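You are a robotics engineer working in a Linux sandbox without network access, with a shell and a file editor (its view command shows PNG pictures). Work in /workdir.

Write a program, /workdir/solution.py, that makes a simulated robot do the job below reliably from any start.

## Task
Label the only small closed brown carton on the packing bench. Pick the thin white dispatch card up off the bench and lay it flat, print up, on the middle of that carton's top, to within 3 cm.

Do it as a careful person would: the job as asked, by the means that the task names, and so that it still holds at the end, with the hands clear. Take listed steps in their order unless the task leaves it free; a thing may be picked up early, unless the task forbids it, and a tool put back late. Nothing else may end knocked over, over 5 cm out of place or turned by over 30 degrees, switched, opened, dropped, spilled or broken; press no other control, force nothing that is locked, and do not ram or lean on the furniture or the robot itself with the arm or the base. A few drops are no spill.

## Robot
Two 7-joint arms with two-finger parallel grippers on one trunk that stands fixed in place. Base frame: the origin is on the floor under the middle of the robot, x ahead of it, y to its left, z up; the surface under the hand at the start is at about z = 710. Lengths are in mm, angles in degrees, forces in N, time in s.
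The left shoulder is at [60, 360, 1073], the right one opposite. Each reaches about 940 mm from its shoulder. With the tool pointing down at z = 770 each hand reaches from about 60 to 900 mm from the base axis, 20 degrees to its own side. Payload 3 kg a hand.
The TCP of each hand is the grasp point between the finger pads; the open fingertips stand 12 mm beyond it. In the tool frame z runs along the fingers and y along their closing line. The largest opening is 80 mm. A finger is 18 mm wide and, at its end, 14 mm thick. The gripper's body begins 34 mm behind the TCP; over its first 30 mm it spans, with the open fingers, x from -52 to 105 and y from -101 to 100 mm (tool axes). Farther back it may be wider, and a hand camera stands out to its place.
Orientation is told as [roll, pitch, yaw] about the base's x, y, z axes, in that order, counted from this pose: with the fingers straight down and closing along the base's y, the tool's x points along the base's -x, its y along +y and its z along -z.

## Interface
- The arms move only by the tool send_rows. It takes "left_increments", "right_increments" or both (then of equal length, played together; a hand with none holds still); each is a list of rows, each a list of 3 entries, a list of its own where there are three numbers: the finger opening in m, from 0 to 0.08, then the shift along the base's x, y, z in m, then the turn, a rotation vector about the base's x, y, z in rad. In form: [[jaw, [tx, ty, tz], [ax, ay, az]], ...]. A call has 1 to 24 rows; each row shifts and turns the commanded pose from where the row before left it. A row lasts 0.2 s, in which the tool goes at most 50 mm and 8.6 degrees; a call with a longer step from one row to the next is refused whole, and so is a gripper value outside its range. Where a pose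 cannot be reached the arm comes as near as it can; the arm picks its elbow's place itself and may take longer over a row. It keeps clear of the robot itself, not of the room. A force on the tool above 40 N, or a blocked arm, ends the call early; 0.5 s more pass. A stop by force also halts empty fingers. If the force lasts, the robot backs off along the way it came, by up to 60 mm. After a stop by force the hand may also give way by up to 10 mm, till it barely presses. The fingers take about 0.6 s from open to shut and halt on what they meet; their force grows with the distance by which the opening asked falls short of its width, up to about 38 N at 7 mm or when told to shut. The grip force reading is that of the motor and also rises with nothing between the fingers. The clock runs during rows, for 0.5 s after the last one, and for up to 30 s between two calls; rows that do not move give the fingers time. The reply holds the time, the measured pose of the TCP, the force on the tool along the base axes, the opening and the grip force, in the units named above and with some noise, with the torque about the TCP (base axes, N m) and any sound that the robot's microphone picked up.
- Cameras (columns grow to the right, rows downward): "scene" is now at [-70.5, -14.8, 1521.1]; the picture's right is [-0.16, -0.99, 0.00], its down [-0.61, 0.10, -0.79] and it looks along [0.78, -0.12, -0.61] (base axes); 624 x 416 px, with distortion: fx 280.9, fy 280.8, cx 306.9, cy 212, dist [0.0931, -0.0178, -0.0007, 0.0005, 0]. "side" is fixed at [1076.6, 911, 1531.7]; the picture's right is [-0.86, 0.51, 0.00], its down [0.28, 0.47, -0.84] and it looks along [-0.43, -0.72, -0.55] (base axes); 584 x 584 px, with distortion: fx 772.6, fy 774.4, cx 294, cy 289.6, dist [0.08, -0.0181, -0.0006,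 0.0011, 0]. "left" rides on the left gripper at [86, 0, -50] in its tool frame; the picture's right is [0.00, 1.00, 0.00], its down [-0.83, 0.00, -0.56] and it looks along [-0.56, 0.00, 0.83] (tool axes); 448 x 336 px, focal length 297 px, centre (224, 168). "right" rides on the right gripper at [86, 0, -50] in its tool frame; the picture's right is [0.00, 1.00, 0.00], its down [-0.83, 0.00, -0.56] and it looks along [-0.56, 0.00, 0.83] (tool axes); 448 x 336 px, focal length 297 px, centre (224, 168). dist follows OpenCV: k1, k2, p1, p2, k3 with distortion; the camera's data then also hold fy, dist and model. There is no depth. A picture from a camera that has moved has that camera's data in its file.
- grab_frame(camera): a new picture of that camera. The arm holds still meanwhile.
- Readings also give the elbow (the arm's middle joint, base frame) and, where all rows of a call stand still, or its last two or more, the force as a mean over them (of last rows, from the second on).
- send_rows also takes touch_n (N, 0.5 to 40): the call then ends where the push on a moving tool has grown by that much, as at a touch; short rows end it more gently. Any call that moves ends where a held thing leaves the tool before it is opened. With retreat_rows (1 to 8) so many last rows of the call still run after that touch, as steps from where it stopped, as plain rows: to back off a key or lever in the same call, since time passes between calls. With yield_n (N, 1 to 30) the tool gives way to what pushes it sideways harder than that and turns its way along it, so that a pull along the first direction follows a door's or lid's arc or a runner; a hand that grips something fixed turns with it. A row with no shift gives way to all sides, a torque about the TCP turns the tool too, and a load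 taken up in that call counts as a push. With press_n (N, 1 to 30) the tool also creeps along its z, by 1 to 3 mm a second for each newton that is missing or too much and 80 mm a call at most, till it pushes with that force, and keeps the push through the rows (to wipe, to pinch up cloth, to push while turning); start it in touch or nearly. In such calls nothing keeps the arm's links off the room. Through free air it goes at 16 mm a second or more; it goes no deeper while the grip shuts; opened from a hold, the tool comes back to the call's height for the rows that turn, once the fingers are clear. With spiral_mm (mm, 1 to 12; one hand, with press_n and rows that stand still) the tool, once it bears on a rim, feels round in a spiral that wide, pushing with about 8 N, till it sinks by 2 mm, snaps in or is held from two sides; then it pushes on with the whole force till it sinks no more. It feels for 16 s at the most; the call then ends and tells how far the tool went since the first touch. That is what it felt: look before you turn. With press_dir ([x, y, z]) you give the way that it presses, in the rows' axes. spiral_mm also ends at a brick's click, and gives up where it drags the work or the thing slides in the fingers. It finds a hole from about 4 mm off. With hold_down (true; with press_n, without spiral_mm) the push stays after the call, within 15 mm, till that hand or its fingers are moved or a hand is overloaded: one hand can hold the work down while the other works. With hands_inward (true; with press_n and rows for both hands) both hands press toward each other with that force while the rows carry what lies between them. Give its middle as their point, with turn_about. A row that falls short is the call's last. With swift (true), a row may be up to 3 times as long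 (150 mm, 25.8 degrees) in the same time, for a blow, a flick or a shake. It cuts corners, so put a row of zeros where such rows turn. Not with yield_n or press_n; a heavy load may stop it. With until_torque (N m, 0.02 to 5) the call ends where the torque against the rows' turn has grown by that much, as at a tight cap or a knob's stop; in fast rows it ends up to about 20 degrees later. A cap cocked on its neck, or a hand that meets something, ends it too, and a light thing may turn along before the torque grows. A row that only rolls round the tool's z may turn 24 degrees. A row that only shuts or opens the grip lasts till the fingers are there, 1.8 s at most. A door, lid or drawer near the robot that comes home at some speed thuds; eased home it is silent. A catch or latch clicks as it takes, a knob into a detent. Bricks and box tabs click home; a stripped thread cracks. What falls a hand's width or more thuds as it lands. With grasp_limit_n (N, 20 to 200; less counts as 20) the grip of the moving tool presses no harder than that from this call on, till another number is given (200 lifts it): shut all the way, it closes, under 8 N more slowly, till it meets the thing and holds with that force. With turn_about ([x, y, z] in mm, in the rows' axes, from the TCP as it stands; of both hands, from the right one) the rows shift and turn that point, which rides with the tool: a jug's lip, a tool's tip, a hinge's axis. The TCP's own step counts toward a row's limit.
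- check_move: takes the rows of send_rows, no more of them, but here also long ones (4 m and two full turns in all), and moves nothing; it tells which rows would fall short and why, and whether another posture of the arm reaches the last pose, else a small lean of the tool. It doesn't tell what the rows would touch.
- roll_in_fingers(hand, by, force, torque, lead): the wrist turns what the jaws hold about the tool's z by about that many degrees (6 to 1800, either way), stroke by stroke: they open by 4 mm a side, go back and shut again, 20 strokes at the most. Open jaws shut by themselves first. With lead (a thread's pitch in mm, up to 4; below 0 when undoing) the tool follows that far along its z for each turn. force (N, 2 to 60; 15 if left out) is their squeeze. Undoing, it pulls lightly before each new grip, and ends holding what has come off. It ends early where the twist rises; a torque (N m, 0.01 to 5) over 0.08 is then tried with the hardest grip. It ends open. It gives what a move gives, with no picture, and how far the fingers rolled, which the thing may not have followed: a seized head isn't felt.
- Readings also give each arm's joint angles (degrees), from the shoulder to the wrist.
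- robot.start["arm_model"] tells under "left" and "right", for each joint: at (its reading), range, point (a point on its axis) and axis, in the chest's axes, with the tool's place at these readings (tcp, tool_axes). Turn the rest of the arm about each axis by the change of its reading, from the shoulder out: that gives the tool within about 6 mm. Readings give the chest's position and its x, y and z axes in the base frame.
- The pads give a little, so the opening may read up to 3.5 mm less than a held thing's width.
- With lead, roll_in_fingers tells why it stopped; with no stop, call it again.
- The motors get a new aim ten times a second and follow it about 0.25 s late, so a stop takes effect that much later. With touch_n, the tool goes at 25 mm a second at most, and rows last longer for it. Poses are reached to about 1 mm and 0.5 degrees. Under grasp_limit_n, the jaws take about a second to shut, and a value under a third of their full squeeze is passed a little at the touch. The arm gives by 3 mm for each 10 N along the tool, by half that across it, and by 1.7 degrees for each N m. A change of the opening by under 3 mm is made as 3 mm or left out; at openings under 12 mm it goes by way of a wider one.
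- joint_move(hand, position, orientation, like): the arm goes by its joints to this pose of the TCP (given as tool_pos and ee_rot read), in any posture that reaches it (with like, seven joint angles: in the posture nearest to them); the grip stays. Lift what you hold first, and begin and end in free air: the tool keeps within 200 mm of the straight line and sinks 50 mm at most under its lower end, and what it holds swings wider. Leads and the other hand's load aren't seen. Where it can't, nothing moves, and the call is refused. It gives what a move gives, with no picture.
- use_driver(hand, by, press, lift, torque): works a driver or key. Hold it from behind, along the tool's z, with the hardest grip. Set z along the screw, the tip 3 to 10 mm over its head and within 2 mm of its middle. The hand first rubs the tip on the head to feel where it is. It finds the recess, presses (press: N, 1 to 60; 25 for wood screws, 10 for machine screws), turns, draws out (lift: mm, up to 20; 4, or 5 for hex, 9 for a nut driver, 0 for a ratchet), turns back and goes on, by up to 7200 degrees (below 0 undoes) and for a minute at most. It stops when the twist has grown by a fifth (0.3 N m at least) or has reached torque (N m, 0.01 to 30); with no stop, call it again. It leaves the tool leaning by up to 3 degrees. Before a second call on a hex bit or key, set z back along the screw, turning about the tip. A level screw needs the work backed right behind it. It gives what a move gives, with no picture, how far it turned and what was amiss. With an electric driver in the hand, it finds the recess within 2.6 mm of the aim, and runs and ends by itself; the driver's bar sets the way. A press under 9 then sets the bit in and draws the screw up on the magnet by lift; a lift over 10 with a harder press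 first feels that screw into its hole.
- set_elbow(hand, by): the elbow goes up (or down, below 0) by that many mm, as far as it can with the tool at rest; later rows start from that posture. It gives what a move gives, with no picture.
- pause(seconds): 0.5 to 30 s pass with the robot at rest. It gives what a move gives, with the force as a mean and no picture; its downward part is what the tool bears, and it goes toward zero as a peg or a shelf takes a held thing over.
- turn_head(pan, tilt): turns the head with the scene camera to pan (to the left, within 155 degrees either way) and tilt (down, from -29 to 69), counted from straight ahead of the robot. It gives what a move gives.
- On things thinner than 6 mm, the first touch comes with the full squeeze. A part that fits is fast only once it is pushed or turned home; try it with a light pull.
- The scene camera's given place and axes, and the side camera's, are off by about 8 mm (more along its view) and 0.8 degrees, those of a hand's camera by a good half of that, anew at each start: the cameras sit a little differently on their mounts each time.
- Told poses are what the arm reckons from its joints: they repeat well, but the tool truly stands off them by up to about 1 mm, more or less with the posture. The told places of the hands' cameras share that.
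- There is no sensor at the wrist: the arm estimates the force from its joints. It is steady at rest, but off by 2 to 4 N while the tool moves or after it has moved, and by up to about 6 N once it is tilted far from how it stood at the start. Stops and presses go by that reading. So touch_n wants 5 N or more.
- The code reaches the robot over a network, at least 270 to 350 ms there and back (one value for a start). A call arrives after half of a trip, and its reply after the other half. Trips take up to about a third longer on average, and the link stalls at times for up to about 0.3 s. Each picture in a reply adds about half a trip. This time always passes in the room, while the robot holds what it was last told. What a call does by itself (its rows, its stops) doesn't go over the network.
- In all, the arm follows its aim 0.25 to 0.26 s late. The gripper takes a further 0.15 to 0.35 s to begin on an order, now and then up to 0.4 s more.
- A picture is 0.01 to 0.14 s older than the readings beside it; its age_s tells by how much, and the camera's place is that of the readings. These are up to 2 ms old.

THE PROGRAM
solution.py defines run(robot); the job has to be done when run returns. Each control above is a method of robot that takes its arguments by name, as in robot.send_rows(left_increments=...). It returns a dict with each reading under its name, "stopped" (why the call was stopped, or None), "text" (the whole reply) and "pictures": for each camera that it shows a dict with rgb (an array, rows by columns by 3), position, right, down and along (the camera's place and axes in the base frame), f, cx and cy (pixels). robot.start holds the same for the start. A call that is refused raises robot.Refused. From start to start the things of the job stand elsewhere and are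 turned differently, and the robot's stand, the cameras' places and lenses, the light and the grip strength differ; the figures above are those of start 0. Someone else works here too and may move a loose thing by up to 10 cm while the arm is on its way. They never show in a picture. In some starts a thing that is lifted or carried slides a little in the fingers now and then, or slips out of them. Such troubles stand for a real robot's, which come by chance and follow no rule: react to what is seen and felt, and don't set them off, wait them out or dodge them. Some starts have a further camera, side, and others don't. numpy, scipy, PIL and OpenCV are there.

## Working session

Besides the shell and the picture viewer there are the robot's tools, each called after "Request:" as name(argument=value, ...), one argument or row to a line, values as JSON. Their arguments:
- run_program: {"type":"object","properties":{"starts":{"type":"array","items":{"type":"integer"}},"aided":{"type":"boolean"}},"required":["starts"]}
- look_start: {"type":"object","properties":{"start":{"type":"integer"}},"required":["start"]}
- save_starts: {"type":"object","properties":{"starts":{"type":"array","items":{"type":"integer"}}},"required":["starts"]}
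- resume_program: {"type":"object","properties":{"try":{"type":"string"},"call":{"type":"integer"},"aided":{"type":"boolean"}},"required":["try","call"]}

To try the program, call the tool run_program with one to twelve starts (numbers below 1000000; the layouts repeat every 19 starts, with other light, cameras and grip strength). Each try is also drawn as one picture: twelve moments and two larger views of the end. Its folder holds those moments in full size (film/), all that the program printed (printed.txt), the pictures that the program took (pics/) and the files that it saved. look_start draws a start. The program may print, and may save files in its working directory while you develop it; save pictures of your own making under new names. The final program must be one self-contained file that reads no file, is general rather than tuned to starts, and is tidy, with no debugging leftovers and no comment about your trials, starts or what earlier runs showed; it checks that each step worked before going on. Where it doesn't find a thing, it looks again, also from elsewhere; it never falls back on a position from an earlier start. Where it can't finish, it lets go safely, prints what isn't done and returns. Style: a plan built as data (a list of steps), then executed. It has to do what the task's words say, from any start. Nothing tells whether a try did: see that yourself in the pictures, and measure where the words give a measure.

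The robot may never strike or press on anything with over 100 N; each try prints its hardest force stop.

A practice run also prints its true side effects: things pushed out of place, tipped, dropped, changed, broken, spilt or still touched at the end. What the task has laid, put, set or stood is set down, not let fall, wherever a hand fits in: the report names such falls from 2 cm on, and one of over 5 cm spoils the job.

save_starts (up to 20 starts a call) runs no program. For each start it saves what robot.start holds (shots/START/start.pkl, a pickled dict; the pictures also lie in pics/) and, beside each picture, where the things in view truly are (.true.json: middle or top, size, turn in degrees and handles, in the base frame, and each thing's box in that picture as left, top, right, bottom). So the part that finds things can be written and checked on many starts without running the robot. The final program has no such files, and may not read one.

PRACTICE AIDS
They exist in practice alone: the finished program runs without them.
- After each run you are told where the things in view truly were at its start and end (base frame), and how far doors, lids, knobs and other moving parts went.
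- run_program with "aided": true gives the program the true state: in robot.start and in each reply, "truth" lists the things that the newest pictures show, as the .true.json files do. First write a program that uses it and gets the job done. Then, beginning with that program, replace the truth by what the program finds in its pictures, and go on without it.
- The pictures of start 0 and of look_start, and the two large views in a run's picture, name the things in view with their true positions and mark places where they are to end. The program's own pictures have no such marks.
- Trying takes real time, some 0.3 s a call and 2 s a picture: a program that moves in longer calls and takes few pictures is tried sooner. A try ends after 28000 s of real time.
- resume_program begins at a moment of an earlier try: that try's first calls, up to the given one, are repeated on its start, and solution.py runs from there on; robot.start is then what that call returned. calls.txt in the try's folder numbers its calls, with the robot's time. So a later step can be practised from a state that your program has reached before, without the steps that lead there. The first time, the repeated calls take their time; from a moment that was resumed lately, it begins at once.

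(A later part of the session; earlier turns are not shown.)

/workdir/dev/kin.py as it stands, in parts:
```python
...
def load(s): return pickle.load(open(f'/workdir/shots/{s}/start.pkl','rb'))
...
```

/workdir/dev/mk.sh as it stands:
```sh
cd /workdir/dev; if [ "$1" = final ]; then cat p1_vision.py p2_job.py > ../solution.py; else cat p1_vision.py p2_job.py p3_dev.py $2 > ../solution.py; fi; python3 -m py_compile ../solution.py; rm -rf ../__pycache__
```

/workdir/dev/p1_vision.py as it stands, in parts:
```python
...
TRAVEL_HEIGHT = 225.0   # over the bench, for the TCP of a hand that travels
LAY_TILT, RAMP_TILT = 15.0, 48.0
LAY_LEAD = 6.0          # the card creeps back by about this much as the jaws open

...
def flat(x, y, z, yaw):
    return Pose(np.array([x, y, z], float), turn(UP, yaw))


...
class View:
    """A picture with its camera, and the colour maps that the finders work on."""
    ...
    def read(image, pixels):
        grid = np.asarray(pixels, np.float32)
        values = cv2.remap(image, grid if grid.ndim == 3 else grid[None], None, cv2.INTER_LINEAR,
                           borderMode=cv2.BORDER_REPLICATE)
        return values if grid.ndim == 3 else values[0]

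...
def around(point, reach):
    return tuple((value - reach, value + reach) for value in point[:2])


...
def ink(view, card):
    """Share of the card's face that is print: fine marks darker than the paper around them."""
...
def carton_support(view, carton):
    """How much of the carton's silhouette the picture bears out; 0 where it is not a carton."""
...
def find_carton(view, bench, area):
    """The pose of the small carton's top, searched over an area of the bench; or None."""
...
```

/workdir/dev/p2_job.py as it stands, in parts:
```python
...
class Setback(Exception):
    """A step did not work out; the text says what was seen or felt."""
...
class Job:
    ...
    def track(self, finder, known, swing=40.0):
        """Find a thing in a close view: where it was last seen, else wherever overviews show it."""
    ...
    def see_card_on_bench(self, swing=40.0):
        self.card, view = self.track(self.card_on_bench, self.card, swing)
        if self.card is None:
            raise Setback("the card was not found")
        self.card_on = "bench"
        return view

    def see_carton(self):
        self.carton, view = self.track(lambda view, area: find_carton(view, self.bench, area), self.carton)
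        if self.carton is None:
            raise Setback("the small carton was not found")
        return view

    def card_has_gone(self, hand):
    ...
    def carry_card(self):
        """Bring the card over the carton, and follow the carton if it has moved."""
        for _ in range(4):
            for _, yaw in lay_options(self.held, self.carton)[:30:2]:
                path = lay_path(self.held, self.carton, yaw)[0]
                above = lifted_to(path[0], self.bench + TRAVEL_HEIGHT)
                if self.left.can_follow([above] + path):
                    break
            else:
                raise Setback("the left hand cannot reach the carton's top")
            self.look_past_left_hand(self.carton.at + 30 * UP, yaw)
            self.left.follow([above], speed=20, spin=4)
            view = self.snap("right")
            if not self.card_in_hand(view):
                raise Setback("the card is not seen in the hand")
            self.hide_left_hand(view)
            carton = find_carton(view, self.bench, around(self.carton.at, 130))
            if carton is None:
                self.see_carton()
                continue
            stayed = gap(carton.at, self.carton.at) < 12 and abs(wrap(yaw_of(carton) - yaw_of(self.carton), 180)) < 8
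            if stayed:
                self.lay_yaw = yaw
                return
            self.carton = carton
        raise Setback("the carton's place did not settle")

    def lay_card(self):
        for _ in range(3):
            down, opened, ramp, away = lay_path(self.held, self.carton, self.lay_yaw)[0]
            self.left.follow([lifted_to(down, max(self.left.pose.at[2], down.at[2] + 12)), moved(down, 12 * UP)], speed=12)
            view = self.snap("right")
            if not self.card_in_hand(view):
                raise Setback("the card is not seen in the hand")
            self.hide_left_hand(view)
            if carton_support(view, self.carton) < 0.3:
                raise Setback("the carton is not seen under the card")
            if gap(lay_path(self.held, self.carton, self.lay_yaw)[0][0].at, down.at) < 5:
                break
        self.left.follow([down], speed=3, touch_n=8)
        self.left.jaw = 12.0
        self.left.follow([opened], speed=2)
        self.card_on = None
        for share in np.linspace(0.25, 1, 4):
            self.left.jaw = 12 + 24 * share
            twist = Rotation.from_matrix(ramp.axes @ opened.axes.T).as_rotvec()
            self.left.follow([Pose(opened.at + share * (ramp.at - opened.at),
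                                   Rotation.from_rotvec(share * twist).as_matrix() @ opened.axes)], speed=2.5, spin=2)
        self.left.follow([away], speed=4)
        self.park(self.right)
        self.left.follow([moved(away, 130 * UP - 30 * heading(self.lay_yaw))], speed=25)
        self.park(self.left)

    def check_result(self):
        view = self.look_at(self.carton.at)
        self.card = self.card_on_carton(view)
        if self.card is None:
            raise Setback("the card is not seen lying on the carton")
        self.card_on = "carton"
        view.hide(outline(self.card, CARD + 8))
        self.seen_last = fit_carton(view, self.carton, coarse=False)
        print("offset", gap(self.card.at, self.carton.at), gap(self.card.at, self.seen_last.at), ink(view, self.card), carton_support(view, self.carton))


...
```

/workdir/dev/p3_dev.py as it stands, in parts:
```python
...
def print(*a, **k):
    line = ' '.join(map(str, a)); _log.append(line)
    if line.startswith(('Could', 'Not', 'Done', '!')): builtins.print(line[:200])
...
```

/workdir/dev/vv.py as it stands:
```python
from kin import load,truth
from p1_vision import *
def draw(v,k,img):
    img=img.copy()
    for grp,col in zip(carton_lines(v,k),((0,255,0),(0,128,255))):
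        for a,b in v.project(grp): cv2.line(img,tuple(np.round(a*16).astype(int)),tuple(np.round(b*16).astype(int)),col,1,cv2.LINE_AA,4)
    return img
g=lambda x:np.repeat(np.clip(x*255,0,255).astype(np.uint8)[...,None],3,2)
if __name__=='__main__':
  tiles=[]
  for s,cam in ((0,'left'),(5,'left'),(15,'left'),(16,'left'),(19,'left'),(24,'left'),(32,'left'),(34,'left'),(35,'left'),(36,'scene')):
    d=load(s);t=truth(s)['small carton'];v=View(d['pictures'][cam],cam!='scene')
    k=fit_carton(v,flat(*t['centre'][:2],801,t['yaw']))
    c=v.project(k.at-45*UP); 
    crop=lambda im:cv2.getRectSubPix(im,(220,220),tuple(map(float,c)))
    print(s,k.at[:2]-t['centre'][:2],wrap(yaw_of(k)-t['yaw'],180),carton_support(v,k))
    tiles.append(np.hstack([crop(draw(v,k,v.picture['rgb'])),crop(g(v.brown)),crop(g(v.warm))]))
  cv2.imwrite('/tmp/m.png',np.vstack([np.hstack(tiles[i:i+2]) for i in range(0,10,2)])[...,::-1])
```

```bash
cd /workdir/dev; cat > rv.py <<'EOF'
import sys,pickle
from vv import *
def recs(run): return pickle.load(open(f'/workdir/runs/{run}/rec.pkl','rb'))
def mkview(r): return View(r['picture'], r['camera']!='scene', r['mount'] if r['camera']=='right' and r['mount'] is not None else np.zeros(6))
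def tk(r): t=r['truth']['small carton']; return flat(*t['centre'][:2],801,t['yaw'])
if __name__=='__main__':
    tiles=[]
    for a in sys.argv[1:]:
        run,call=a.split(':'); r=[x for x in recs(run) if x['call']==int(call)][0]; v=mkview(r); k=tk(r)
        print(a,carton_support(v,k))
        tiles.append(np.hstack([cv2.resize(i,(448,336)) for i in (v.picture['rgb'],draw(v,k,g(v.brown)))]))
    while len(tiles)%2: tiles.append(tiles[0]*0)
    cv2.imwrite('/tmp/m.png',np.vstack([np.hstack(tiles[i:i+2]) for i in range(0,len(tiles),2)])[...,::-1])
EOF
grep -n "carton" ../runs/017_start3/printed.txt | head -12 | cut -c1-150; python3 rv.py 017_start5:28 017_start5:31 017_start5:36 017_start3:28 017_start3:92 017_start3:116 017_start6:78 017_start2:31
```

```text
12:== find the carton and the card call 23 t 30.1 cpu 2
13:   carton 25 true [581.0, 304.0, 755.0] -136.0 tilt 0 err -27.6 -10.4 0.0 yaw -1.8 0.88
14:   carton 28 true [581.0, 304.0, 755.0] -136.0 tilt 0 err -1.0 2.9 0.0 yaw -0.2 0.72
27:== carry the card to the carton call 71 t 113.6 cpu 5
30:   carton 78 true [581.0, 304.0, 755.0] -136.0 tilt 0 err 18.6 10.5 0.0 yaw -2.4 0.64
33:   carton 84 None (true [581.0, 304.0, 755.0] -136.0 tilt 0) 
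34:   carton 87 None (true [581.0, 304.0, 755.0] -136.0 tilt 0) 
37:   carton 92 None (true [581.0, 304.0, 755.0] -136.0 tilt 0) 
38:   carton 94 None (true [581.0, 304.0, 755.0] -136.0 tilt 0) 
39:   carton 96 None (true [581.0, 304.0, 755.0] -136.0 tilt 0) 
40:   carton 99 None (true [581.0, 304.0, 755.0] -136.0 tilt 0) 
41:   carton 102 true [581.0, 304.0, 755.0] -136.0 tilt 0 err 1.8 6.1 0.0 yaw -0.6 0.83
017_start5:28 0.0
017_start5:31 0.0
017_start5:36 0.7000421309212148
017_start3:28 0.7155466505718583
017_start3:92 0.23853854090037604
017_start3:116 0.7501251136087796
017_start6:78 0.7248729425317922
017_start2:31 0.7198546535434462
```

View /tmp/m.png

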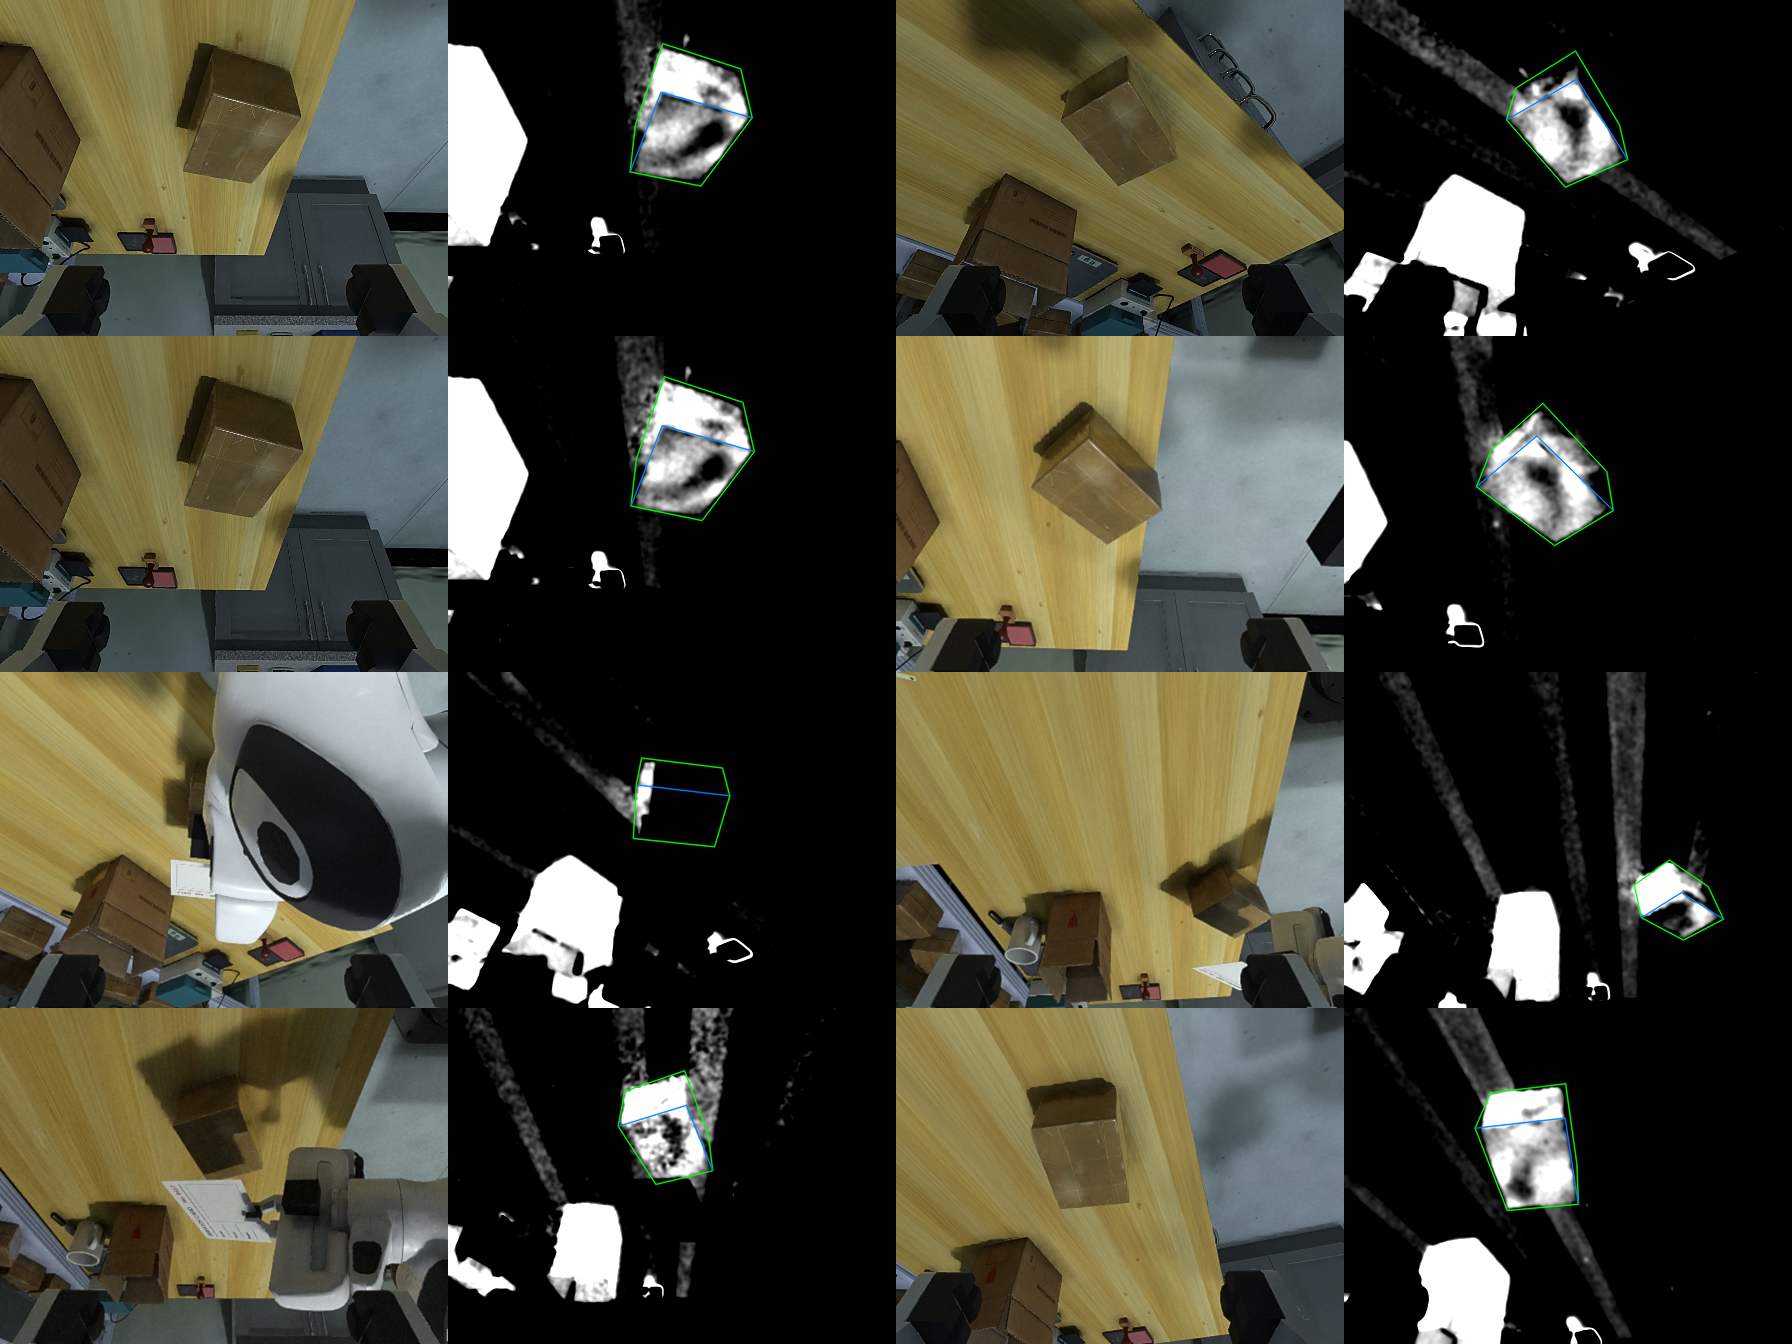

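```bash
cd /workdir/dev; python3 - <<'EOF'
p=open('p2_job.py').read()
p=p.replace("""        self.card, view = self.track(self.card_on_bench, self.card, swing)
        if self.card is None:
            raise Setback("the card was not found")
        self.card_on = "bench"
""","""        card, view = self.track(self.card_on_bench, self.card, swing)
        if card is None:
            raise Setback("the card was not found")
        self.card, self.card_on = card, "bench"
""")
p=p.replace("""        self.carton, view = self.track(lambda view, area: find_carton(view, self.bench, area), self.carton)
        if self.carton is None:
            raise Setback("the small carton was not found")
""","""        carton, view = self.track(lambda view, area: find_carton(view, self.bench, area), self.carton)
        if carton is None:
            raise Setback("the small carton was not found")
        self.carton = carton
""")
p=p.replace("""            carton = find_carton(view, self.bench, around(self.carton.at, 130))
            if carton is None:
                self.see_carton()
                continue
""","""            carton = find_carton(view, self.bench, around(self.carton.at, 130))
            carton = self.carton  # TEMP
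""")
p=p.replace("""            if carton_support(view, self.carton) < 0.3:
                raise Setback("the carton is not seen under the card")
""","")
p=p.replace(", ink(view, self.card), carton_support(view, self.carton))",", carton_support(view, self.carton))")
open('p2_job.py','w').write(p)
v=open('p1_vision.py').read()
v=v.replace("LAY_TILT, RAMP_TILT = 15.0, 48.0\nLAY_LEAD = 6.0 ","LAY_TILT, RAMP_TILT = 15.0, 40.0\nLAY_LEAD = 0.0 ")
open('p1_vision.py','w').write(v)
EOF
cat > sm.py <<'EOF'
import sys,glob,re
for d in sorted(glob.glob(f'/workdir/runs/{sys.argv[1]}_start*'),key=lambda s:int(s.split('start')[1])):
    try: L=open(d+'/log.txt').read().split('\n')
    except FileNotFoundError: print(d,'no log'); continue
    print('##',d.split('/')[-1])
    pat=sys.argv[2] if len(sys.argv)>2 else r'Could|stop\]|MOVED|offset|Trace|Error|\[text'
    for l in L:
        if re.search(pat,l): print('  ',l.strip()[:170])
EOF
sh mk.sh dev
```

```text
(no output)
```

Request:
run_program(
  starts=[7,8,9,10,11,12,13,14],
  aided=true,
)

```text
start 7: the program ran to its end; ended at 180 s after 105 calls; force stops 0; side effects: none; picture: runs/020_start7/film.png
truly, at the start (base frame, mm): dispatch card middle [743.0, -4.0, 710.0], turned -90.0 degrees; small carton middle [757.0, 217.0, 755.0], turned -148.0 degrees; packing carton front flap middle [870.0, 365.0, 870.0], turned to 6.0 degrees (shut -90.0, open 60.0)
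truly, at the end (base frame, mm): dispatch card middle [751.0, 217.0, 801.0], turned -60.0 degrees; small carton middle [757.0, 217.0, 755.0], turned -148.0 degrees; packing carton right flap middle [930.0, 281.0, 866.0], turned to 5.0 degrees (shut -90.0, open 60.0); packing carton front flap middle [870.0, 365.0, 870.0], turned to 6.0 degrees (shut -90.0, open 60.0); packing carton back flap middle [989.0, 365.0, 870.0], turned to 4.0 degrees (shut -90.0, open 60.0)
truly, parts that move: packing carton front flap turns from -90 (shut) to 60 (open) degrees: 6 at the start, 6 to 6 on the way, 6 at the end; packing carton right flap turns from -90 (shut) to 60 (open) degrees: 5 at the start, 5 to 5 on the way, 5 at the end; packing carton back flap turns from -90 (shut) to 60 (open) degrees: 4 at the start, 4 to 4 on the way, 4 at the end; packing carton left flap turns from -90 (shut) to 60 (open) degrees: 7 at the start, 7 to 7 on the way, 7 at the end

start 8: the program ran to its end; ended at 220 s after 129 calls; force stops 0; side effects: none; picture: runs/020_start8/film.png
truly, at the start (base frame, mm): dispatch card middle [785.0, -233.0, 710.0], turned -90.0 degrees; small carton middle [846.0, 11.0, 755.0], turned -83.0 degrees; packing carton front flap middle [870.0, 365.0, 870.0], turned to 6.0 degrees (shut -90.0, open 60.0); packing carton right flap middle [930.0, 280.0, 866.0], turned to 5.0 degrees (shut -90.0, open 60.0)
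truly, at the end (base frame, mm): dispatch card middle [846.0, 11.0, 801.0], turned -82.0 degrees; small carton middle [846.0, 11.0, 755.0], turned -83.0 degrees
truly, parts that move: packing carton front flap turns from -90 (shut) to 60 (open) degrees: 6 at the start, 6 to 6 on the way, 6 at the end; packing carton right flap turns from -90 (shut) to 60 (open) degrees: 5 at the start, 5 to 5 on the way, 5 at the end; sheet end turns from -120 (shut) to 120 (open) degrees: 0 at the start, 0 to 0 on the way, 0 at the end; sheet end turns from -120 (shut) to 120 (open) degrees: 0 at the start, 0 to 0 on the way, 0 at the end; sheet end turns from -120 (shut) to 120 (open) degrees: 0 at the start, 0 to 0 on the way, 0 at the end; sheet end turns from -120 (shut) to 120 (open) degrees: -0 at the start, -0 to -0 on the way, -0 at the end; packing carton back flap turns from -90 (shut) to 60 (open) degrees: 4 at the start, 4 to 4 on the way, 4 at the end

start 9: the program ran to its end; ended at 154 s after 93 calls; force stops 0; side effects: none; picture: runs/020_start9/film.png
truly, at the start (base frame, mm): dispatch card middle [733.0, -325.0, 710.0], turned -90.0 degrees; small carton middle [889.0, 22.0, 755.0], turned -82.0 degrees
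truly, at the end (base frame, mm): dispatch card middle [885.0, 20.0, 801.0], turned -82.0 degrees; small carton middle [889.0, 22.0, 755.0], turned -82.0 degrees
truly, parts that move: packing carton right flap turns from -90 (shut) to 60 (open) degrees: 5 at the start, 5 to 5 on the way, 5 at the end; packing carton front flap turns from -90 (shut) to 60 (open) degrees: 6 at the start, 6 to 6 on the way, 6 at the end; packing carton back flap turns from -90 (shut) to 60 (open) degrees: 4 at the start, 4 to 4 on the way, 4 at the end

start 10: the program ran to its end; ended at 138 s after 83 calls; force stops 0; side effects: none; picture: runs/020_start10/film.png
truly, at the start (base frame, mm): dispatch card middle [743.0, -256.0, 710.0], turned -90.0 degrees; small carton middle [867.0, 194.0, 755.0], turned 115.0 degrees; packing carton front flap middle [970.0, 365.0, 870.0], turned to 6.0 degrees (shut -90.0, open 60.0)
truly, at the end (base frame, mm): dispatch card middle [867.0, 195.0, 801.0], turned -66.0 degrees; small carton middle [867.0, 194.0, 755.0], turned 115.0 degrees; packing carton right flap middle [1030.0, 280.0, 866.0], turned to 5.0 degrees (shut -90.0, open 60.0); packing carton front flap middle [970.0, 365.0, 870.0], turned to 6.0 degrees (shut -90.0, open 60.0)
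truly, parts that move: packing carton front flap turns from -90 (shut) to 60 (open) degrees: 6 at the start, 6 to 6 on the way, 6 at the end; packing carton right flap turns from -90 (shut) to 60 (open) degrees: 5 at the start, 5 to 5 on the way, 5 at the end; packing carton back flap turns from -90 (shut) to 60 (open) degrees: 4 at the start, 4 to 4 on the way, 4 at the end; packing carton left flap turns from -90 (shut) to 60 (open) degrees: 7 at the start, 7 to 7 on the way, 7 at the end

start 11: the program ran to its end; ended at 203 s after 118 calls; force stops 0; side effects: none; picture: runs/020_start11/film.png
truly, at the start (base frame, mm): dispatch card middle [828.0, -358.0, 710.0], turned -90.0 degrees; small carton middle [768.0, 254.0, 755.0], turned -23.0 degrees; packing carton front flap middle [920.0, 315.0, 870.0], turned to 6.0 degrees (shut -90.0, open 60.0); packing carton right flap middle [980.0, 230.0, 866.0], turned to 5.0 degrees (shut -90.0, open 60.0)
truly, at the end (base frame, mm): dispatch card middle [772.0, 255.0, 801.0], turned -111.0 degrees; small carton middle [768.0, 254.0, 755.0], turned -23.0 degrees; packing carton right flap middle [980.0, 230.0, 866.0], turned to 5.0 degrees (shut -90.0, open 60.0); packing carton front flap middle [920.0, 315.0, 870.0], turned to 6.0 degrees (shut -90.0, open 60.0); packing carton back flap middle [1039.0, 315.0, 870.0], turned to 4.0 degrees (shut -90.0, open 60.0); packing carton middle [980.0, 315.0, 773.0], turned -90.0 degrees; packing carton left flap middle [980.0, 400.0, 866.0], turned to 7.0 degrees (shut -90.0, open 60.0)
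truly, parts that move: packing carton front flap turns from -90 (shut) to 60 (open) degrees: 6 at the start, 6 to 6 on the way, 6 at the end; packing carton right flap turns from -90 (shut) to 60 (open) degrees: 5 at the start, 5 to 5 on the way, 5 at the end; packing carton back flap turns from -90 (shut) to 60 (open) degrees: 4 at the start, 4 to 4 on the way, 4 at the end; sheet end turns from -120 (shut) to 120 (open) degrees: 0 at the start, 0 to 0 on the way, 0 at the end; sheet end turns from -120 (shut) to 120 (open) degrees: 0 at the start, 0 to 0 on the way, 0 at the end; sheet end turns from -120 (shut) to 120 (open) degrees: 0 at the start, 0 to 0 on the way, 0 at the end; sheet end turns from -120 (shut) to 120 (open) degrees: 0 at the start, 0 to 0 on the way, 0 at the end; packing carton left flap turns from -90 (shut) to 60 (open) degrees: 7 at the start, 7 to 7 on the way, 7 at the end

start 12: the program ran to its end; ended at 172 s after 104 calls; force stops 0; side effects: none; picture: runs/020_start12/film.png
truly, at the start (base frame, mm): dispatch card middle [746.0, -261.0, 710.0], turned -90.0 degrees; small carton middle [801.0, 51.0, 755.0], turned 111.0 degrees; packing carton front flap middle [920.0, 415.0, 870.0], turned to 6.0 degrees (shut -90.0, open 60.0); packing carton right flap middle [980.0, 331.0, 866.0], turned to 5.0 degrees (shut -90.0, open 60.0)
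truly, at the end (base frame, mm): dispatch card middle [800.0, 52.0, 801.0], turned -69.0 degrees; small carton middle [801.0, 51.0, 755.0], turned 111.0 degrees
truly, parts that move: packing carton front flap turns from -90 (shut) to 60 (open) degrees: 6 at the start, 6 to 6 on the way, 6 at the end; packing carton right flap turns from -90 (shut) to 60 (open) degrees: 5 at the start, 5 to 5 on the way, 5 at the end

start 13: the program ran to its end; ended at 148 s after 96 calls; force stops 0; side effects: none; picture: runs/020_start13/film.png
truly, at the start (base frame, mm): dispatch card middle [610.0, -193.0, 710.0], turned -90.0 degrees; small carton middle [735.0, 78.0, 755.0], turned -160.0 degrees
truly, at the end (base frame, mm): dispatch card middle [729.0, 80.0, 801.0], turned -70.0 degrees; small carton middle [735.0, 78.0, 755.0], turned -160.0 degrees
truly, parts that move: packing carton right flap turns from -90 (shut) to 60 (open) degrees: 5 at the start, 5 to 5 on the way, 5 at the end; packing carton front flap turns from -90 (shut) to 60 (open) degrees: 6 at the start, 6 to 6 on the way, 6 at the end

start 14: the program ran to its end; ended at 184 s after 106 calls; force stops 0; side effects: none; picture: runs/020_start14/film.png
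truly, at the start (base frame, mm): dispatch card middle [832.0, -200.0, 710.0], turned -90.0 degrees; small carton middle [878.0, 136.0, 755.0], turned -153.0 degrees; packing carton front flap middle [920.0, 365.0, 870.0], turned to 6.0 degrees (shut -90.0, open 60.0); packing carton right flap middle [980.0, 280.0, 866.0], turned to 5.0 degrees (shut -90.0, open 60.0)
truly, at the end (base frame, mm): dispatch card middle [877.0, 134.0, 801.0], turned -65.0 degrees; small carton middle [878.0, 136.0, 755.0], turned -153.0 degrees; packing carton right flap middle [980.0, 280.0, 866.0], turned to 5.0 degrees (shut -90.0, open 60.0)
truly, parts that move: packing carton front flap turns from -90 (shut) to 60 (open) degrees: 6 at the start, 6 to 6 on the way, 6 at the end; packing carton right flap turns from -90 (shut) to 60 (open) degrees: 5 at the start, 5 to 5 on the way, 5 at the end; sheet end turns from -120 (shut) to 120 (open) degrees: 0 at the start, 0 to 0 on the way, 0 at the end; sheet end turns from -120 (shut) to 120 (open) degrees: -0 at the start, -0 to -0 on the way, -0 at the end; sheet end turns from -120 (shut) to 120 (open) degrees: 0 at the start, 0 to 0 on the way, 0 at the end; packing carton back flap turns from -90 (shut) to 60 (open) degrees: 4 at the start, 4 to 4 on the way, 4 at the end; packing carton left flap turns from -90 (shut) to 60 (open) degrees: 7 at the start, 7 to 7 on the way, 7 at the end
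```

```bash
cd /workdir/dev; python3 sm.py 020 'Could|stop\]|MOVED|offset|Trace|Error|\[text|wood|in hand|check\]' | cut -c1-110 | awk '/##/{printf "\n%s:", $2; next}{printf " |%s", $0}' | sed 's/   */ /g'
```

```text
020_start7: | wood share 0.947 | wood share 0.000 | wood share 0.000 | in hand 32.1 0.0 [ 0.4 -0.3 0. ] | in hand 32.0 0.0 [ 1.2 -2.2 0. ] | in hand 31.2 0.0 [-0.5 0.7 0. ] | offset 2.7988140628303593 8.572260383543565 0.6094120449033789
020_start8: | wood share 0.656 | wood share 0.000 | wood share 0.000 | wood share 0.000 | wood share 0.000 | in hand 43.8 0.0 [1. 0.4 0. ] | in hand 43.7 0.0 [ 1.2 -1. -0. ] | in hand 43.5 0.0 [-0.5 0.3 0. ] | offset 3.74993573376008 4.243003590545637 0.7013195993049758
020_start9: | wood share 0.000 | wood share 0.000 | in hand 32.1 0.0 [0.4 0.2 0. ] | in hand 32.3 0.0 [ 1.3 -0.1 0. ] | in hand 32.4 0.0 [-0.7 -1.3 0. ] | offset 1.2716842893041251 3.2572996719237253 0.7041000933804225
020_start10: | wood share 0.000 | in hand 34.8 0.0 [ 1. -0.3 0. ] | in hand 35.6 0.0 [-0.5 -3. -0. ] | in hand 35.4 0.0 [0. 1.2 0. ] | offset 4.106997500094054 3.582876143283239 0.6469468153012267
020_start11: | wood share 0.000 | wood share 0.000 | wood share 0.000 | wood share 0.000 | in hand 38.0 0.0 [0.2 0.1 0. ] | in hand 38.1 0.0 [0.2 0.2 0. ] | in hand 37.7 0.0 [ 0.5 -0.4 -0. ] | offset 3.17485613910642 4.1600886821385075 1.0
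020_start12: | wood share 0.000 | wood share 0.000 | wood share 0.000 | in hand 37.8 0.0 [1.1 0.3 0. ] | in hand 37.5 0.0 [ 1.7 -1.2 0. ] | in hand 38.1 0.0 [-2. -0.3 0. ] | offset 2.9186470248093612 3.1169367888711688 0.6166530199776947
020_start13: | wood share 0.561 | wood share 0.000 | in hand 35.7 0.0 [ 1.1 -0.3 -0. ] | in hand 35.4 0.0 [ 0.2 -1.5 0. ] | in hand 35.0 0.0 [-1. 0. 0.] | offset 2.8006062697696454 8.500759058799284 0.4495977203786579
020_start14: | wood share 0.000 | wood share 0.000 | wood share 0.000 | in hand 25.2 0.0 [0.1 0.8 0. ] | in hand 24.5 0.0 [ 0.8 -0.4 0. ] | in hand 25.5 0.0 [ 1. -0.2 0. ] | offset 3.1419727097250516 7.2468216787528315 0.9165501544751651
```

Request:
run_program(
  starts=[15,16,17,18,19,20,22,24,25,26,27,28],
  aided=true,
)

```text
start 15: the program ran to its end; ended at 186 s after 107 calls; force stops 0; side effects: none; picture: runs/021_start15/film.png
truly, at the start (base frame, mm): dispatch card middle [679.0, -94.0, 710.0], turned -90.0 degrees; small carton middle [645.0, 304.0, 755.0], turned -135.0 degrees; packing carton front flap middle [870.0, 315.0, 870.0], turned to 6.0 degrees (shut -90.0, open 60.0); packing carton right flap middle [930.0, 230.0, 866.0], turned to 5.0 degrees (shut -90.0, open 60.0)
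truly, at the end (base frame, mm): dispatch card middle [643.0, 303.0, 801.0], turned -45.0 degrees; small carton middle [645.0, 304.0, 755.0], turned -135.0 degrees; packing carton front flap middle [870.0, 315.0, 870.0], turned to 6.0 degrees (shut -90.0, open 60.0); packing carton right flap middle [930.0, 230.0, 866.0], turned to 5.0 degrees (shut -90.0, open 60.0); packing carton back flap middle [989.0, 315.0, 870.0], turned to 4.0 degrees (shut -90.0, open 60.0); packing carton left flap middle [930.0, 400.0, 866.0], turned to 7.0 degrees (shut -90.0, open 60.0); packing carton middle [930.0, 315.0, 773.0], turned -90.0 degrees
truly, parts that move: packing carton front flap turns from -90 (shut) to 60 (open) degrees: 6 at the start, 6 to 6 on the way, 6 at the end; packing carton right flap turns from -90 (shut) to 60 (open) degrees: 5 at the start, 5 to 5 on the way, 5 at the end; packing carton left flap turns from -90 (shut) to 60 (open) degrees: 7 at the start, 7 to 7 on the way, 7 at the end; packing carton back flap turns from -90 (shut) to 60 (open) degrees: 4 at the start, 4 to 4 on the way, 4 at the end; parcel scale tare button slides from 0 (shut) to 2 (open) mm: -0 at the start, -0 to -0 on the way, -0 at the end

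start 16: the program ran to its end; ended at 158 s after 94 calls; force stops 0; side effects: none; picture: runs/021_start16/film.png
truly, at the start (base frame, mm): dispatch card middle [600.0, -303.0, 710.0], turned -90.0 degrees; small carton middle [692.0, 92.0, 755.0], turned -30.0 degrees; packing carton front flap middle [920.0, 365.0, 870.0], turned to 6.0 degrees (shut -90.0, open 60.0)
truly, at the end (base frame, mm): dispatch card middle [691.0, 93.0, 801.0], turned -119.0 degrees; small carton middle [692.0, 92.0, 755.0], turned -30.0 degrees
truly, parts that move: packing carton front flap turns from -90 (shut) to 60 (open) degrees: 6 at the start, 6 to 6 on the way, 6 at the end; packing carton right flap turns from -90 (shut) to 60 (open) degrees: 5 at the start, 5 to 5 on the way, 5 at the end

start 17: the program ran to its end; ended at 159 s after 93 calls; force stops 0; side effects: none; picture: runs/021_start17/film.png
truly, at the start (base frame, mm): dispatch card middle [700.0, -363.0, 710.0], turned -90.0 degrees; small carton middle [811.0, 26.0, 755.0], turned 78.0 degrees; packing carton front flap middle [920.0, 365.0, 870.0], turned to 6.0 degrees (shut -90.0, open 60.0); packing carton right flap middle [980.0, 280.0, 866.0], turned to 5.0 degrees (shut -90.0, open 60.0); packing carton middle [980.0, 365.0, 773.0], turned -90.0 degrees
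truly, at the end (base frame, mm): dispatch card middle [814.0, 24.0, 801.0], turned -102.0 degrees; small carton middle [811.0, 26.0, 755.0], turned 78.0 degrees
truly, parts that move: packing carton front flap turns from -90 (shut) to 60 (open) degrees: 6 at the start, 6 to 6 on the way, 6 at the end; packing carton right flap turns from -90 (shut) to 60 (open) degrees: 5 at the start, 5 to 5 on the way, 5 at the end; packing carton back flap turns from -90 (shut) to 60 (open) degrees: 4 at the start, 4 to 4 on the way, 4 at the end

start 18: the program ran to its end; ended at 136 s after 90 calls; force stops 0; side effects: none; picture: runs/021_start18/film.png
truly, at the start (base frame, mm): dispatch card middle [638.0, -175.0, 710.0], turned -90.0 degrees; small carton middle [597.0, 120.0, 755.0], turned 174.0 degrees; packing carton front flap middle [920.0, 365.0, 870.0], turned to 6.0 degrees (shut -90.0, open 60.0); packing carton right flap middle [980.0, 281.0, 866.0], turned to 5.0 degrees (shut -90.0, open 60.0)
truly, at the end (base frame, mm): dispatch card middle [597.0, 122.0, 801.0], turned -95.0 degrees; small carton middle [597.0, 120.0, 755.0], turned 174.0 degrees
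truly, parts that move: packing carton front flap turns from -90 (shut) to 60 (open) degrees: 6 at the start, 6 to 6 on the way, 6 at the end; packing carton right flap turns from -90 (shut) to 60 (open) degrees: 5 at the start, 5 to 5 on the way, 5 at the end

start 19: the program ran to its end; ended at 205 s after 118 calls; force stops 0; side effects: none; picture: runs/021_start19/film.png
truly, at the start (base frame, mm): dispatch card middle [700.0, -362.0, 710.0], turned -90.0 degrees; small carton middle [646.0, 277.0, 755.0], turned -119.0 degrees; packing carton front flap middle [920.0, 365.0, 870.0], turned to 6.0 degrees (shut -90.0, open 60.0)
truly, at the end (base frame, mm): dispatch card middle [650.0, 281.0, 801.0], turned -30.0 degrees; small carton middle [646.0, 277.0, 755.0], turned -119.0 degrees; packing carton front flap middle [920.0, 365.0, 870.0], turned to 6.0 degrees (shut -90.0, open 60.0); packing carton right flap middle [980.0, 281.0, 866.0], turned to 5.0 degrees (shut -90.0, open 60.0)
truly, parts that move: packing carton front flap turns from -90 (shut) to 60 (open) degrees: 6 at the start, 6 to 6 on the way, 6 at the end; packing carton right flap turns from -90 (shut) to 60 (open) degrees: 5 at the start, 5 to 5 on the way, 5 at the end; sheet end turns from -120 (shut) to 120 (open) degrees: 0 at the start, 0 to 0 on the way, 0 at the end; packing carton left flap turns from -90 (shut) to 60 (open) degrees: 7 at the start, 7 to 7 on the way, 7 at the end; packing carton back flap turns from -90 (shut) to 60 (open) degrees: 4 at the start, 4 to 4 on the way, 4 at the end

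start 20: the program ran to its end; ended at 183 s after 106 calls; force stops 0; side effects: none; picture: runs/021_start20/film.png
truly, at the start (base frame, mm): dispatch card middle [732.0, -295.0, 710.0], turned -90.0 degrees; small carton middle [685.0, 76.0, 755.0], turned -52.0 degrees; packing carton front flap middle [870.0, 365.0, 870.0], turned to 6.0 degrees (shut -90.0, open 60.0); packing carton right flap middle [930.0, 280.0, 866.0], turned to 5.0 degrees (shut -90.0, open 60.0); packing carton left flap middle [930.0, 450.0, 866.0], turned to 7.0 degrees (shut -90.0, open 60.0); packing carton back flap middle [989.0, 365.0, 870.0], turned to 4.0 degrees (shut -90.0, open 60.0); packing carton middle [930.0, 365.0, 773.0], turned -90.0 degrees
truly, at the end (base frame, mm): dispatch card middle [687.0, 78.0, 801.0], turned -48.0 degrees; small carton middle [685.0, 76.0, 755.0], turned -52.0 degrees
truly, parts that move: packing carton front flap turns from -90 (shut) to 60 (open) degrees: 6 at the start, 6 to 6 on the way, 6 at the end; packing carton right flap turns from -90 (shut) to 60 (open) degrees: 5 at the start, 5 to 5 on the way, 5 at the end; packing carton left flap turns from -90 (shut) to 60 (open) degrees: 7 at the start, 7 to 7 on the way, 7 at the end; packing carton back flap turns from -90 (shut) to 60 (open) degrees: 4 at the start, 4 to 4 on the way, 4 at the end; sheet end turns from -120 (shut) to 120 (open) degrees: 0 at the start, 0 to 0 on the way, 0 at the end

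start 22: the program ran to its end; ended at 169 s after 97 calls; force stops 0; side effects: none; picture: runs/021_start22/film.png
truly, at the start (base frame, mm): dispatch card middle [706.0, -275.0, 710.0], turned -90.0 degrees; small carton middle [581.0, 304.0, 755.0], turned -136.0 degrees; packing carton front flap middle [870.0, 365.0, 870.0], turned to 6.0 degrees (shut -90.0, open 60.0)
truly, at the end (base frame, mm): dispatch card middle [574.0, 295.0, 801.0], turned -45.0 degrees; small carton middle [581.0, 304.0, 755.0], turned -136.0 degrees; packing carton front flap middle [870.0, 365.0, 870.0], turned to 6.0 degrees (shut -90.0, open 60.0); packing carton right flap middle [930.0, 280.0, 866.0], turned to 5.0 degrees (shut -90.0, open 60.0)
truly, parts that move: packing carton front flap turns from -90 (shut) to 60 (open) degrees: 6 at the start, 6 to 6 on the way, 6 at the end; packing carton right flap turns from -90 (shut) to 60 (open) degrees: 5 at the start, 5 to 5 on the way, 5 at the end; sheet end turns from -120 (shut) to 120 (open) degrees: 0 at the start, 0 to 0 on the way, 0 at the end; packing carton left flap turns from -90 (shut) to 60 (open) degrees: 7 at the start, 7 to 7 on the way, 7 at the end; packing carton back flap turns from -90 (shut) to 60 (open) degrees: 4 at the start, 4 to 4 on the way, 4 at the end

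start 24: the program ran to its end; ended at 174 s after 106 calls; force stops 0; side effects: none; picture: runs/021_start24/film.png
truly, at the start (base frame, mm): dispatch card middle [690.0, -177.0, 710.0], turned -90.0 degrees; small carton middle [623.0, 358.0, 755.0], turned 163.0 degrees; packing carton front flap middle [870.0, 365.0, 870.0], turned to 6.0 degrees (shut -90.0, open 60.0); packing carton right flap middle [930.0, 280.0, 866.0], turned to 5.0 degrees (shut -90.0, open 60.0); packing carton left flap middle [930.0, 450.0, 866.0], turned to 7.0 degrees (shut -90.0, open 60.0); packing carton back flap middle [989.0, 365.0, 870.0], turned to 4.0 degrees (shut -90.0, open 60.0); packing carton middle [930.0, 365.0, 773.0], turned -90.0 degrees
truly, at the end (base frame, mm): dispatch card middle [640.0, 355.0, 801.0], turned -99.0 degrees; small carton middle [623.0, 358.0, 755.0], turned 163.0 degrees; packing carton front flap middle [870.0, 365.0, 870.0], turned to 6.0 degrees (shut -90.0, open 60.0); packing carton right flap middle [930.0, 280.0, 866.0], turned to 5.0 degrees (shut -90.0, open 60.0)
truly, parts that move: packing carton front flap turns from -90 (shut) to 60 (open) degrees: 6 at the start, 6 to 6 on the way, 6 at the end; packing carton right flap turns from -90 (shut) to 60 (open) degrees: 5 at the start, 5 to 5 on the way, 5 at the end; packing carton left flap turns from -90 (shut) to 60 (open) degrees: 7 at the start, 7 to 7 on the way, 7 at the end; packing carton back flap turns from -90 (shut) to 60 (open) degrees: 4 at the start, 4 to 4 on the way, 4 at the end

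start 25: the program ran to its end; ended at 172 s after 101 calls; force stops 0; side effects: none; picture: runs/021_start25/film.png
truly, at the start (base frame, mm): dispatch card middle [763.0, -286.0, 710.0], turned -90.0 degrees; small carton middle [786.0, 55.0, 755.0], turned -159.0 degrees; packing carton right flap middle [980.0, 331.0, 866.0], turned to 5.0 degrees (shut -90.0, open 60.0); packing carton front flap middle [920.0, 415.0, 870.0], turned to 6.0 degrees (shut -90.0, open 60.0)
truly, at the end (base frame, mm): dispatch card middle [772.0, 49.0, 801.0], turned -67.0 degrees; small carton middle [786.0, 55.0, 755.0], turned -159.0 degrees
truly, parts that move: packing carton right flap turns from -90 (shut) to 60 (open) degrees: 5 at the start, 5 to 5 on the way, 5 at the end; packing carton front flap turns from -90 (shut) to 60 (open) degrees: 6 at the start, 6 to 6 on the way, 6 at the end; sheet end turns from -120 (shut) to 120 (open) degrees: 0 at the start, 0 to 0 on the way, 0 at the end

start 26: the program ran to its end; ended at 157 s after 95 calls; force stops 0; side effects: none; picture: runs/021_start26/film.png
truly, at the start (base frame, mm): dispatch card middle [743.0, -4.0, 710.0], turned -90.0 degrees; small carton middle [757.0, 217.0, 755.0], turned -148.0 degrees; packing carton front flap middle [870.0, 365.0, 870.0], turned to 6.0 degrees (shut -90.0, open 60.0)
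truly, at the end (base frame, mm): dispatch card middle [761.0, 224.0, 801.0], turned -58.0 degrees; small carton middle [757.0, 217.0, 755.0], turned -148.0 degrees; packing carton right flap middle [930.0, 280.0, 866.0], turned to 5.0 degrees (shut -90.0, open 60.0); packing carton front flap middle [870.0, 365.0, 870.0], turned to 6.0 degrees (shut -90.0, open 60.0); packing carton back flap middle [989.0, 365.0, 870.0], turned to 4.0 degrees (shut -90.0, open 60.0)
truly, parts that move: packing carton front flap turns from -90 (shut) to 60 (open) degrees: 6 at the start, 6 to 6 on the way, 6 at the end; packing carton right flap turns from -90 (shut) to 60 (open) degrees: 5 at the start, 5 to 5 on the way, 5 at the end; packing carton back flap turns from -90 (shut) to 60 (open) degrees: 4 at the start, 4 to 4 on the way, 4 at the end; packing carton left flap turns from -90 (shut) to 60 (open) degrees: 7 at the start, 7 to 7 on the way, 7 at the end

start 27: the program ran to its end; ended at 170 s after 103 calls; force stops 0; side effects: none; picture: runs/021_start27/film.png
truly, at the start (base frame, mm): dispatch card middle [785.0, -233.0, 710.0], turned -90.0 degrees; small carton middle [846.0, 11.0, 755.0], turned -83.0 degrees; packing carton front flap middle [870.0, 365.0, 870.0], turned to 6.0 degrees (shut -90.0, open 60.0); packing carton right flap middle [930.0, 280.0, 866.0], turned to 5.0 degrees (shut -90.0, open 60.0)
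truly, at the end (base frame, mm): dispatch card middle [841.0, 12.0, 801.0], turned -84.0 degrees; small carton middle [846.0, 11.0, 755.0], turned -83.0 degrees
truly, parts that move: packing carton front flap turns from -90 (shut) to 60 (open) degrees: 6 at the start, 6 to 6 on the way, 6 at the end; packing carton right flap turns from -90 (shut) to 60 (open) degrees: 5 at the start, 5 to 5 on the way, 5 at the end; sheet end turns from -120 (shut) to 120 (open) degrees: 0 at the start, 0 to 0 on the way, 0 at the end; sheet end turns from -120 (shut) to 120 (open) degrees: 0 at the start, 0 to 0 on the way, 0 at the end; sheet end turns from -120 (shut) to 120 (open) degrees: 0 at the start, 0 to 0 on the way, 0 at the end; sheet end turns from -120 (shut) to 120 (open) degrees: -0 at the start, -0 to -0 on the way, -0 at the end; sheet end turns from -120 (shut) to 120 (open) degrees: 0 at the start, 0 to 0 on the way, 0 at the end; packing carton back flap turns from -90 (shut) to 60 (open) degrees: 4 at the start, 4 to 4 on the way, 4 at the end
Could not gauge the camera: the card is not where it was just seen

start 28: the program ran to its end; ended at 151 s after 93 calls; force stops 0; side effects: none; picture: runs/021_start28/film.png
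truly, at the start (base frame, mm): dispatch card middle [733.0, -325.0, 710.0], turned -90.0 degrees; small carton middle [889.0, 22.0, 755.0], turned -82.0 degrees
truly, at the end (base frame, mm): dispatch card middle [882.0, 21.0, 801.0], turned -83.0 degrees; small carton middle [889.0, 22.0, 755.0], turned -82.0 degrees
truly, parts that move: packing carton right flap turns from -90 (shut) to 60 (open) degrees: 5 at the start, 5 to 5 on the way, 5 at the end; packing carton front flap turns from -90 (shut) to 60 (open) degrees: 6 at the start, 6 to 6 on the way, 6 at the end; packing carton back flap turns from -90 (shut) to 60 (open) degrees: 4 at the start, 4 to 4 on the way, 4 at the end
```

```bash
cd /workdir/dev; python3 sm.py 021 'Could|stop\]|MOVED|offset|Trace|Error|\[text|wood|in hand|check\]' | cut -c1-110 | awk '/##/{printf "\n%s:", $2; next}{printf " |%s", $0}' | sed 's/   */ /g; s/wood share 0.000/w0/g; s/\(\.[0-9]\)[0-9]\{5,\}/\1/g'
```

```text
021_start15: | w0 | w0 | w0 | in hand 25.1 0.0 [0.3 0.4 0. ] | in hand 25.2 0.0 [-0.2 -0.6 0. ] | in hand 25.4 0.0 [ 0.2 -0.5 -0. ] | offset 2.5 5.2 0.0
021_start16: | w0 | w0 | in hand 25.1 0.0 [0.6 0.5 0. ] | in hand 24.8 0.0 [ 0.1 -0.4 0. ] | in hand 25.5 0.0 [0.2 0. 0. ] | offset 2.9 5.8 0.7
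021_start17: | w0 | w0 | in hand 42.7 0.0 [ 1.1 -0.6 -0. ] | in hand 42.8 0.0 [ 0.2 -0. 0. ] | in hand 43.2 0.0 [ 0. -0.5 0. ] | offset 5.8 6.0 0.8
021_start18: | w0 | in hand 32.3 0.0 [ 0.9 -0.5 -0. ] | in hand 32.9 0.0 [ 0.5 -1.6 0. ] | in hand 32.4 0.0 [-0.3 -0.1 0. ] | offset 2.7 2.4 0.6
021_start19: | wood share 1.000 | w0 | w0 | w0 | in hand 41.6 0.0 [0.7 0.3 0. ] | in hand 41.5 0.0 [-0.2 -1. 0. ] | in hand 41.3 0.0 [2.4 1. 0. ] | offset 4.9 2.0 0.7
021_start20: | w0 | w0 | w0 | in hand 42.6 0.0 [1.7 0.9 0. ] | in hand 43.1 0.0 [-1. -1.9 0. ] | in hand 42.2 0.0 [0.9 1.4 0. ] | offset 3.0 3.3 0.6
021_start22: | w0 | w0 | in hand 32.3 0.2 [0.5 0.2 0. ] | in hand 32.9 0.2 [-1. -1. 0.] | in hand 32.9 0.2 [ 0.4 -0.5 0. ] | offset 11.7 8.5 0.0
021_start24: | wood share 0.551 | w0 | w0 | in hand 29.8 0.0 [ 0.2 -1. 0. ] | in hand 30.0 0.0 [-1.5 -0.1 0. ] | in hand 29.6 0.0 [0.5 0.9 0. ] | offset 16.2 14.7 0.9
021_start25: | w0 | w0 | in hand 31.7 0.0 [1. 0.1 0. ] | in hand 32.1 0.0 [-0.6 -1.5 0. ] | in hand 32.5 0.0 [ 0.3 -1. 0. ] | offset 13.2 13.0 0.0
021_start26: | w0 | w0 | in hand 34.3 0.0 [ 0. -0.5 -0. ] | in hand 33.8 0.0 [ 1.7 -0.9 0. ] | in hand 34.1 0.0 [-0.6 0.2 0. ] | offset 7.3 6.0 0.7
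021_start27: | Could not gauge the camera: the card is not where it was just seen | w0 | w0 | in hand 41.1 0.0 [ 0.8 -0.2 -0. ] | in hand 40.4 0.0 [ 0.8 -1.8 0. ] | in hand 40.9 0.0 [-0.4 -0.3 0. ] | offset 2.6 0.9 0.7
021_start28: | w0 | w0 | in hand 36.4 0.0 [ 0.3 -0.3 0. ] | in hand 36.1 0.0 [ 1.7 -0.5 0. ] | in hand 36.6 0.0 [-1. -0.3 0. ] | offset 4.9 4.6 0.7
```

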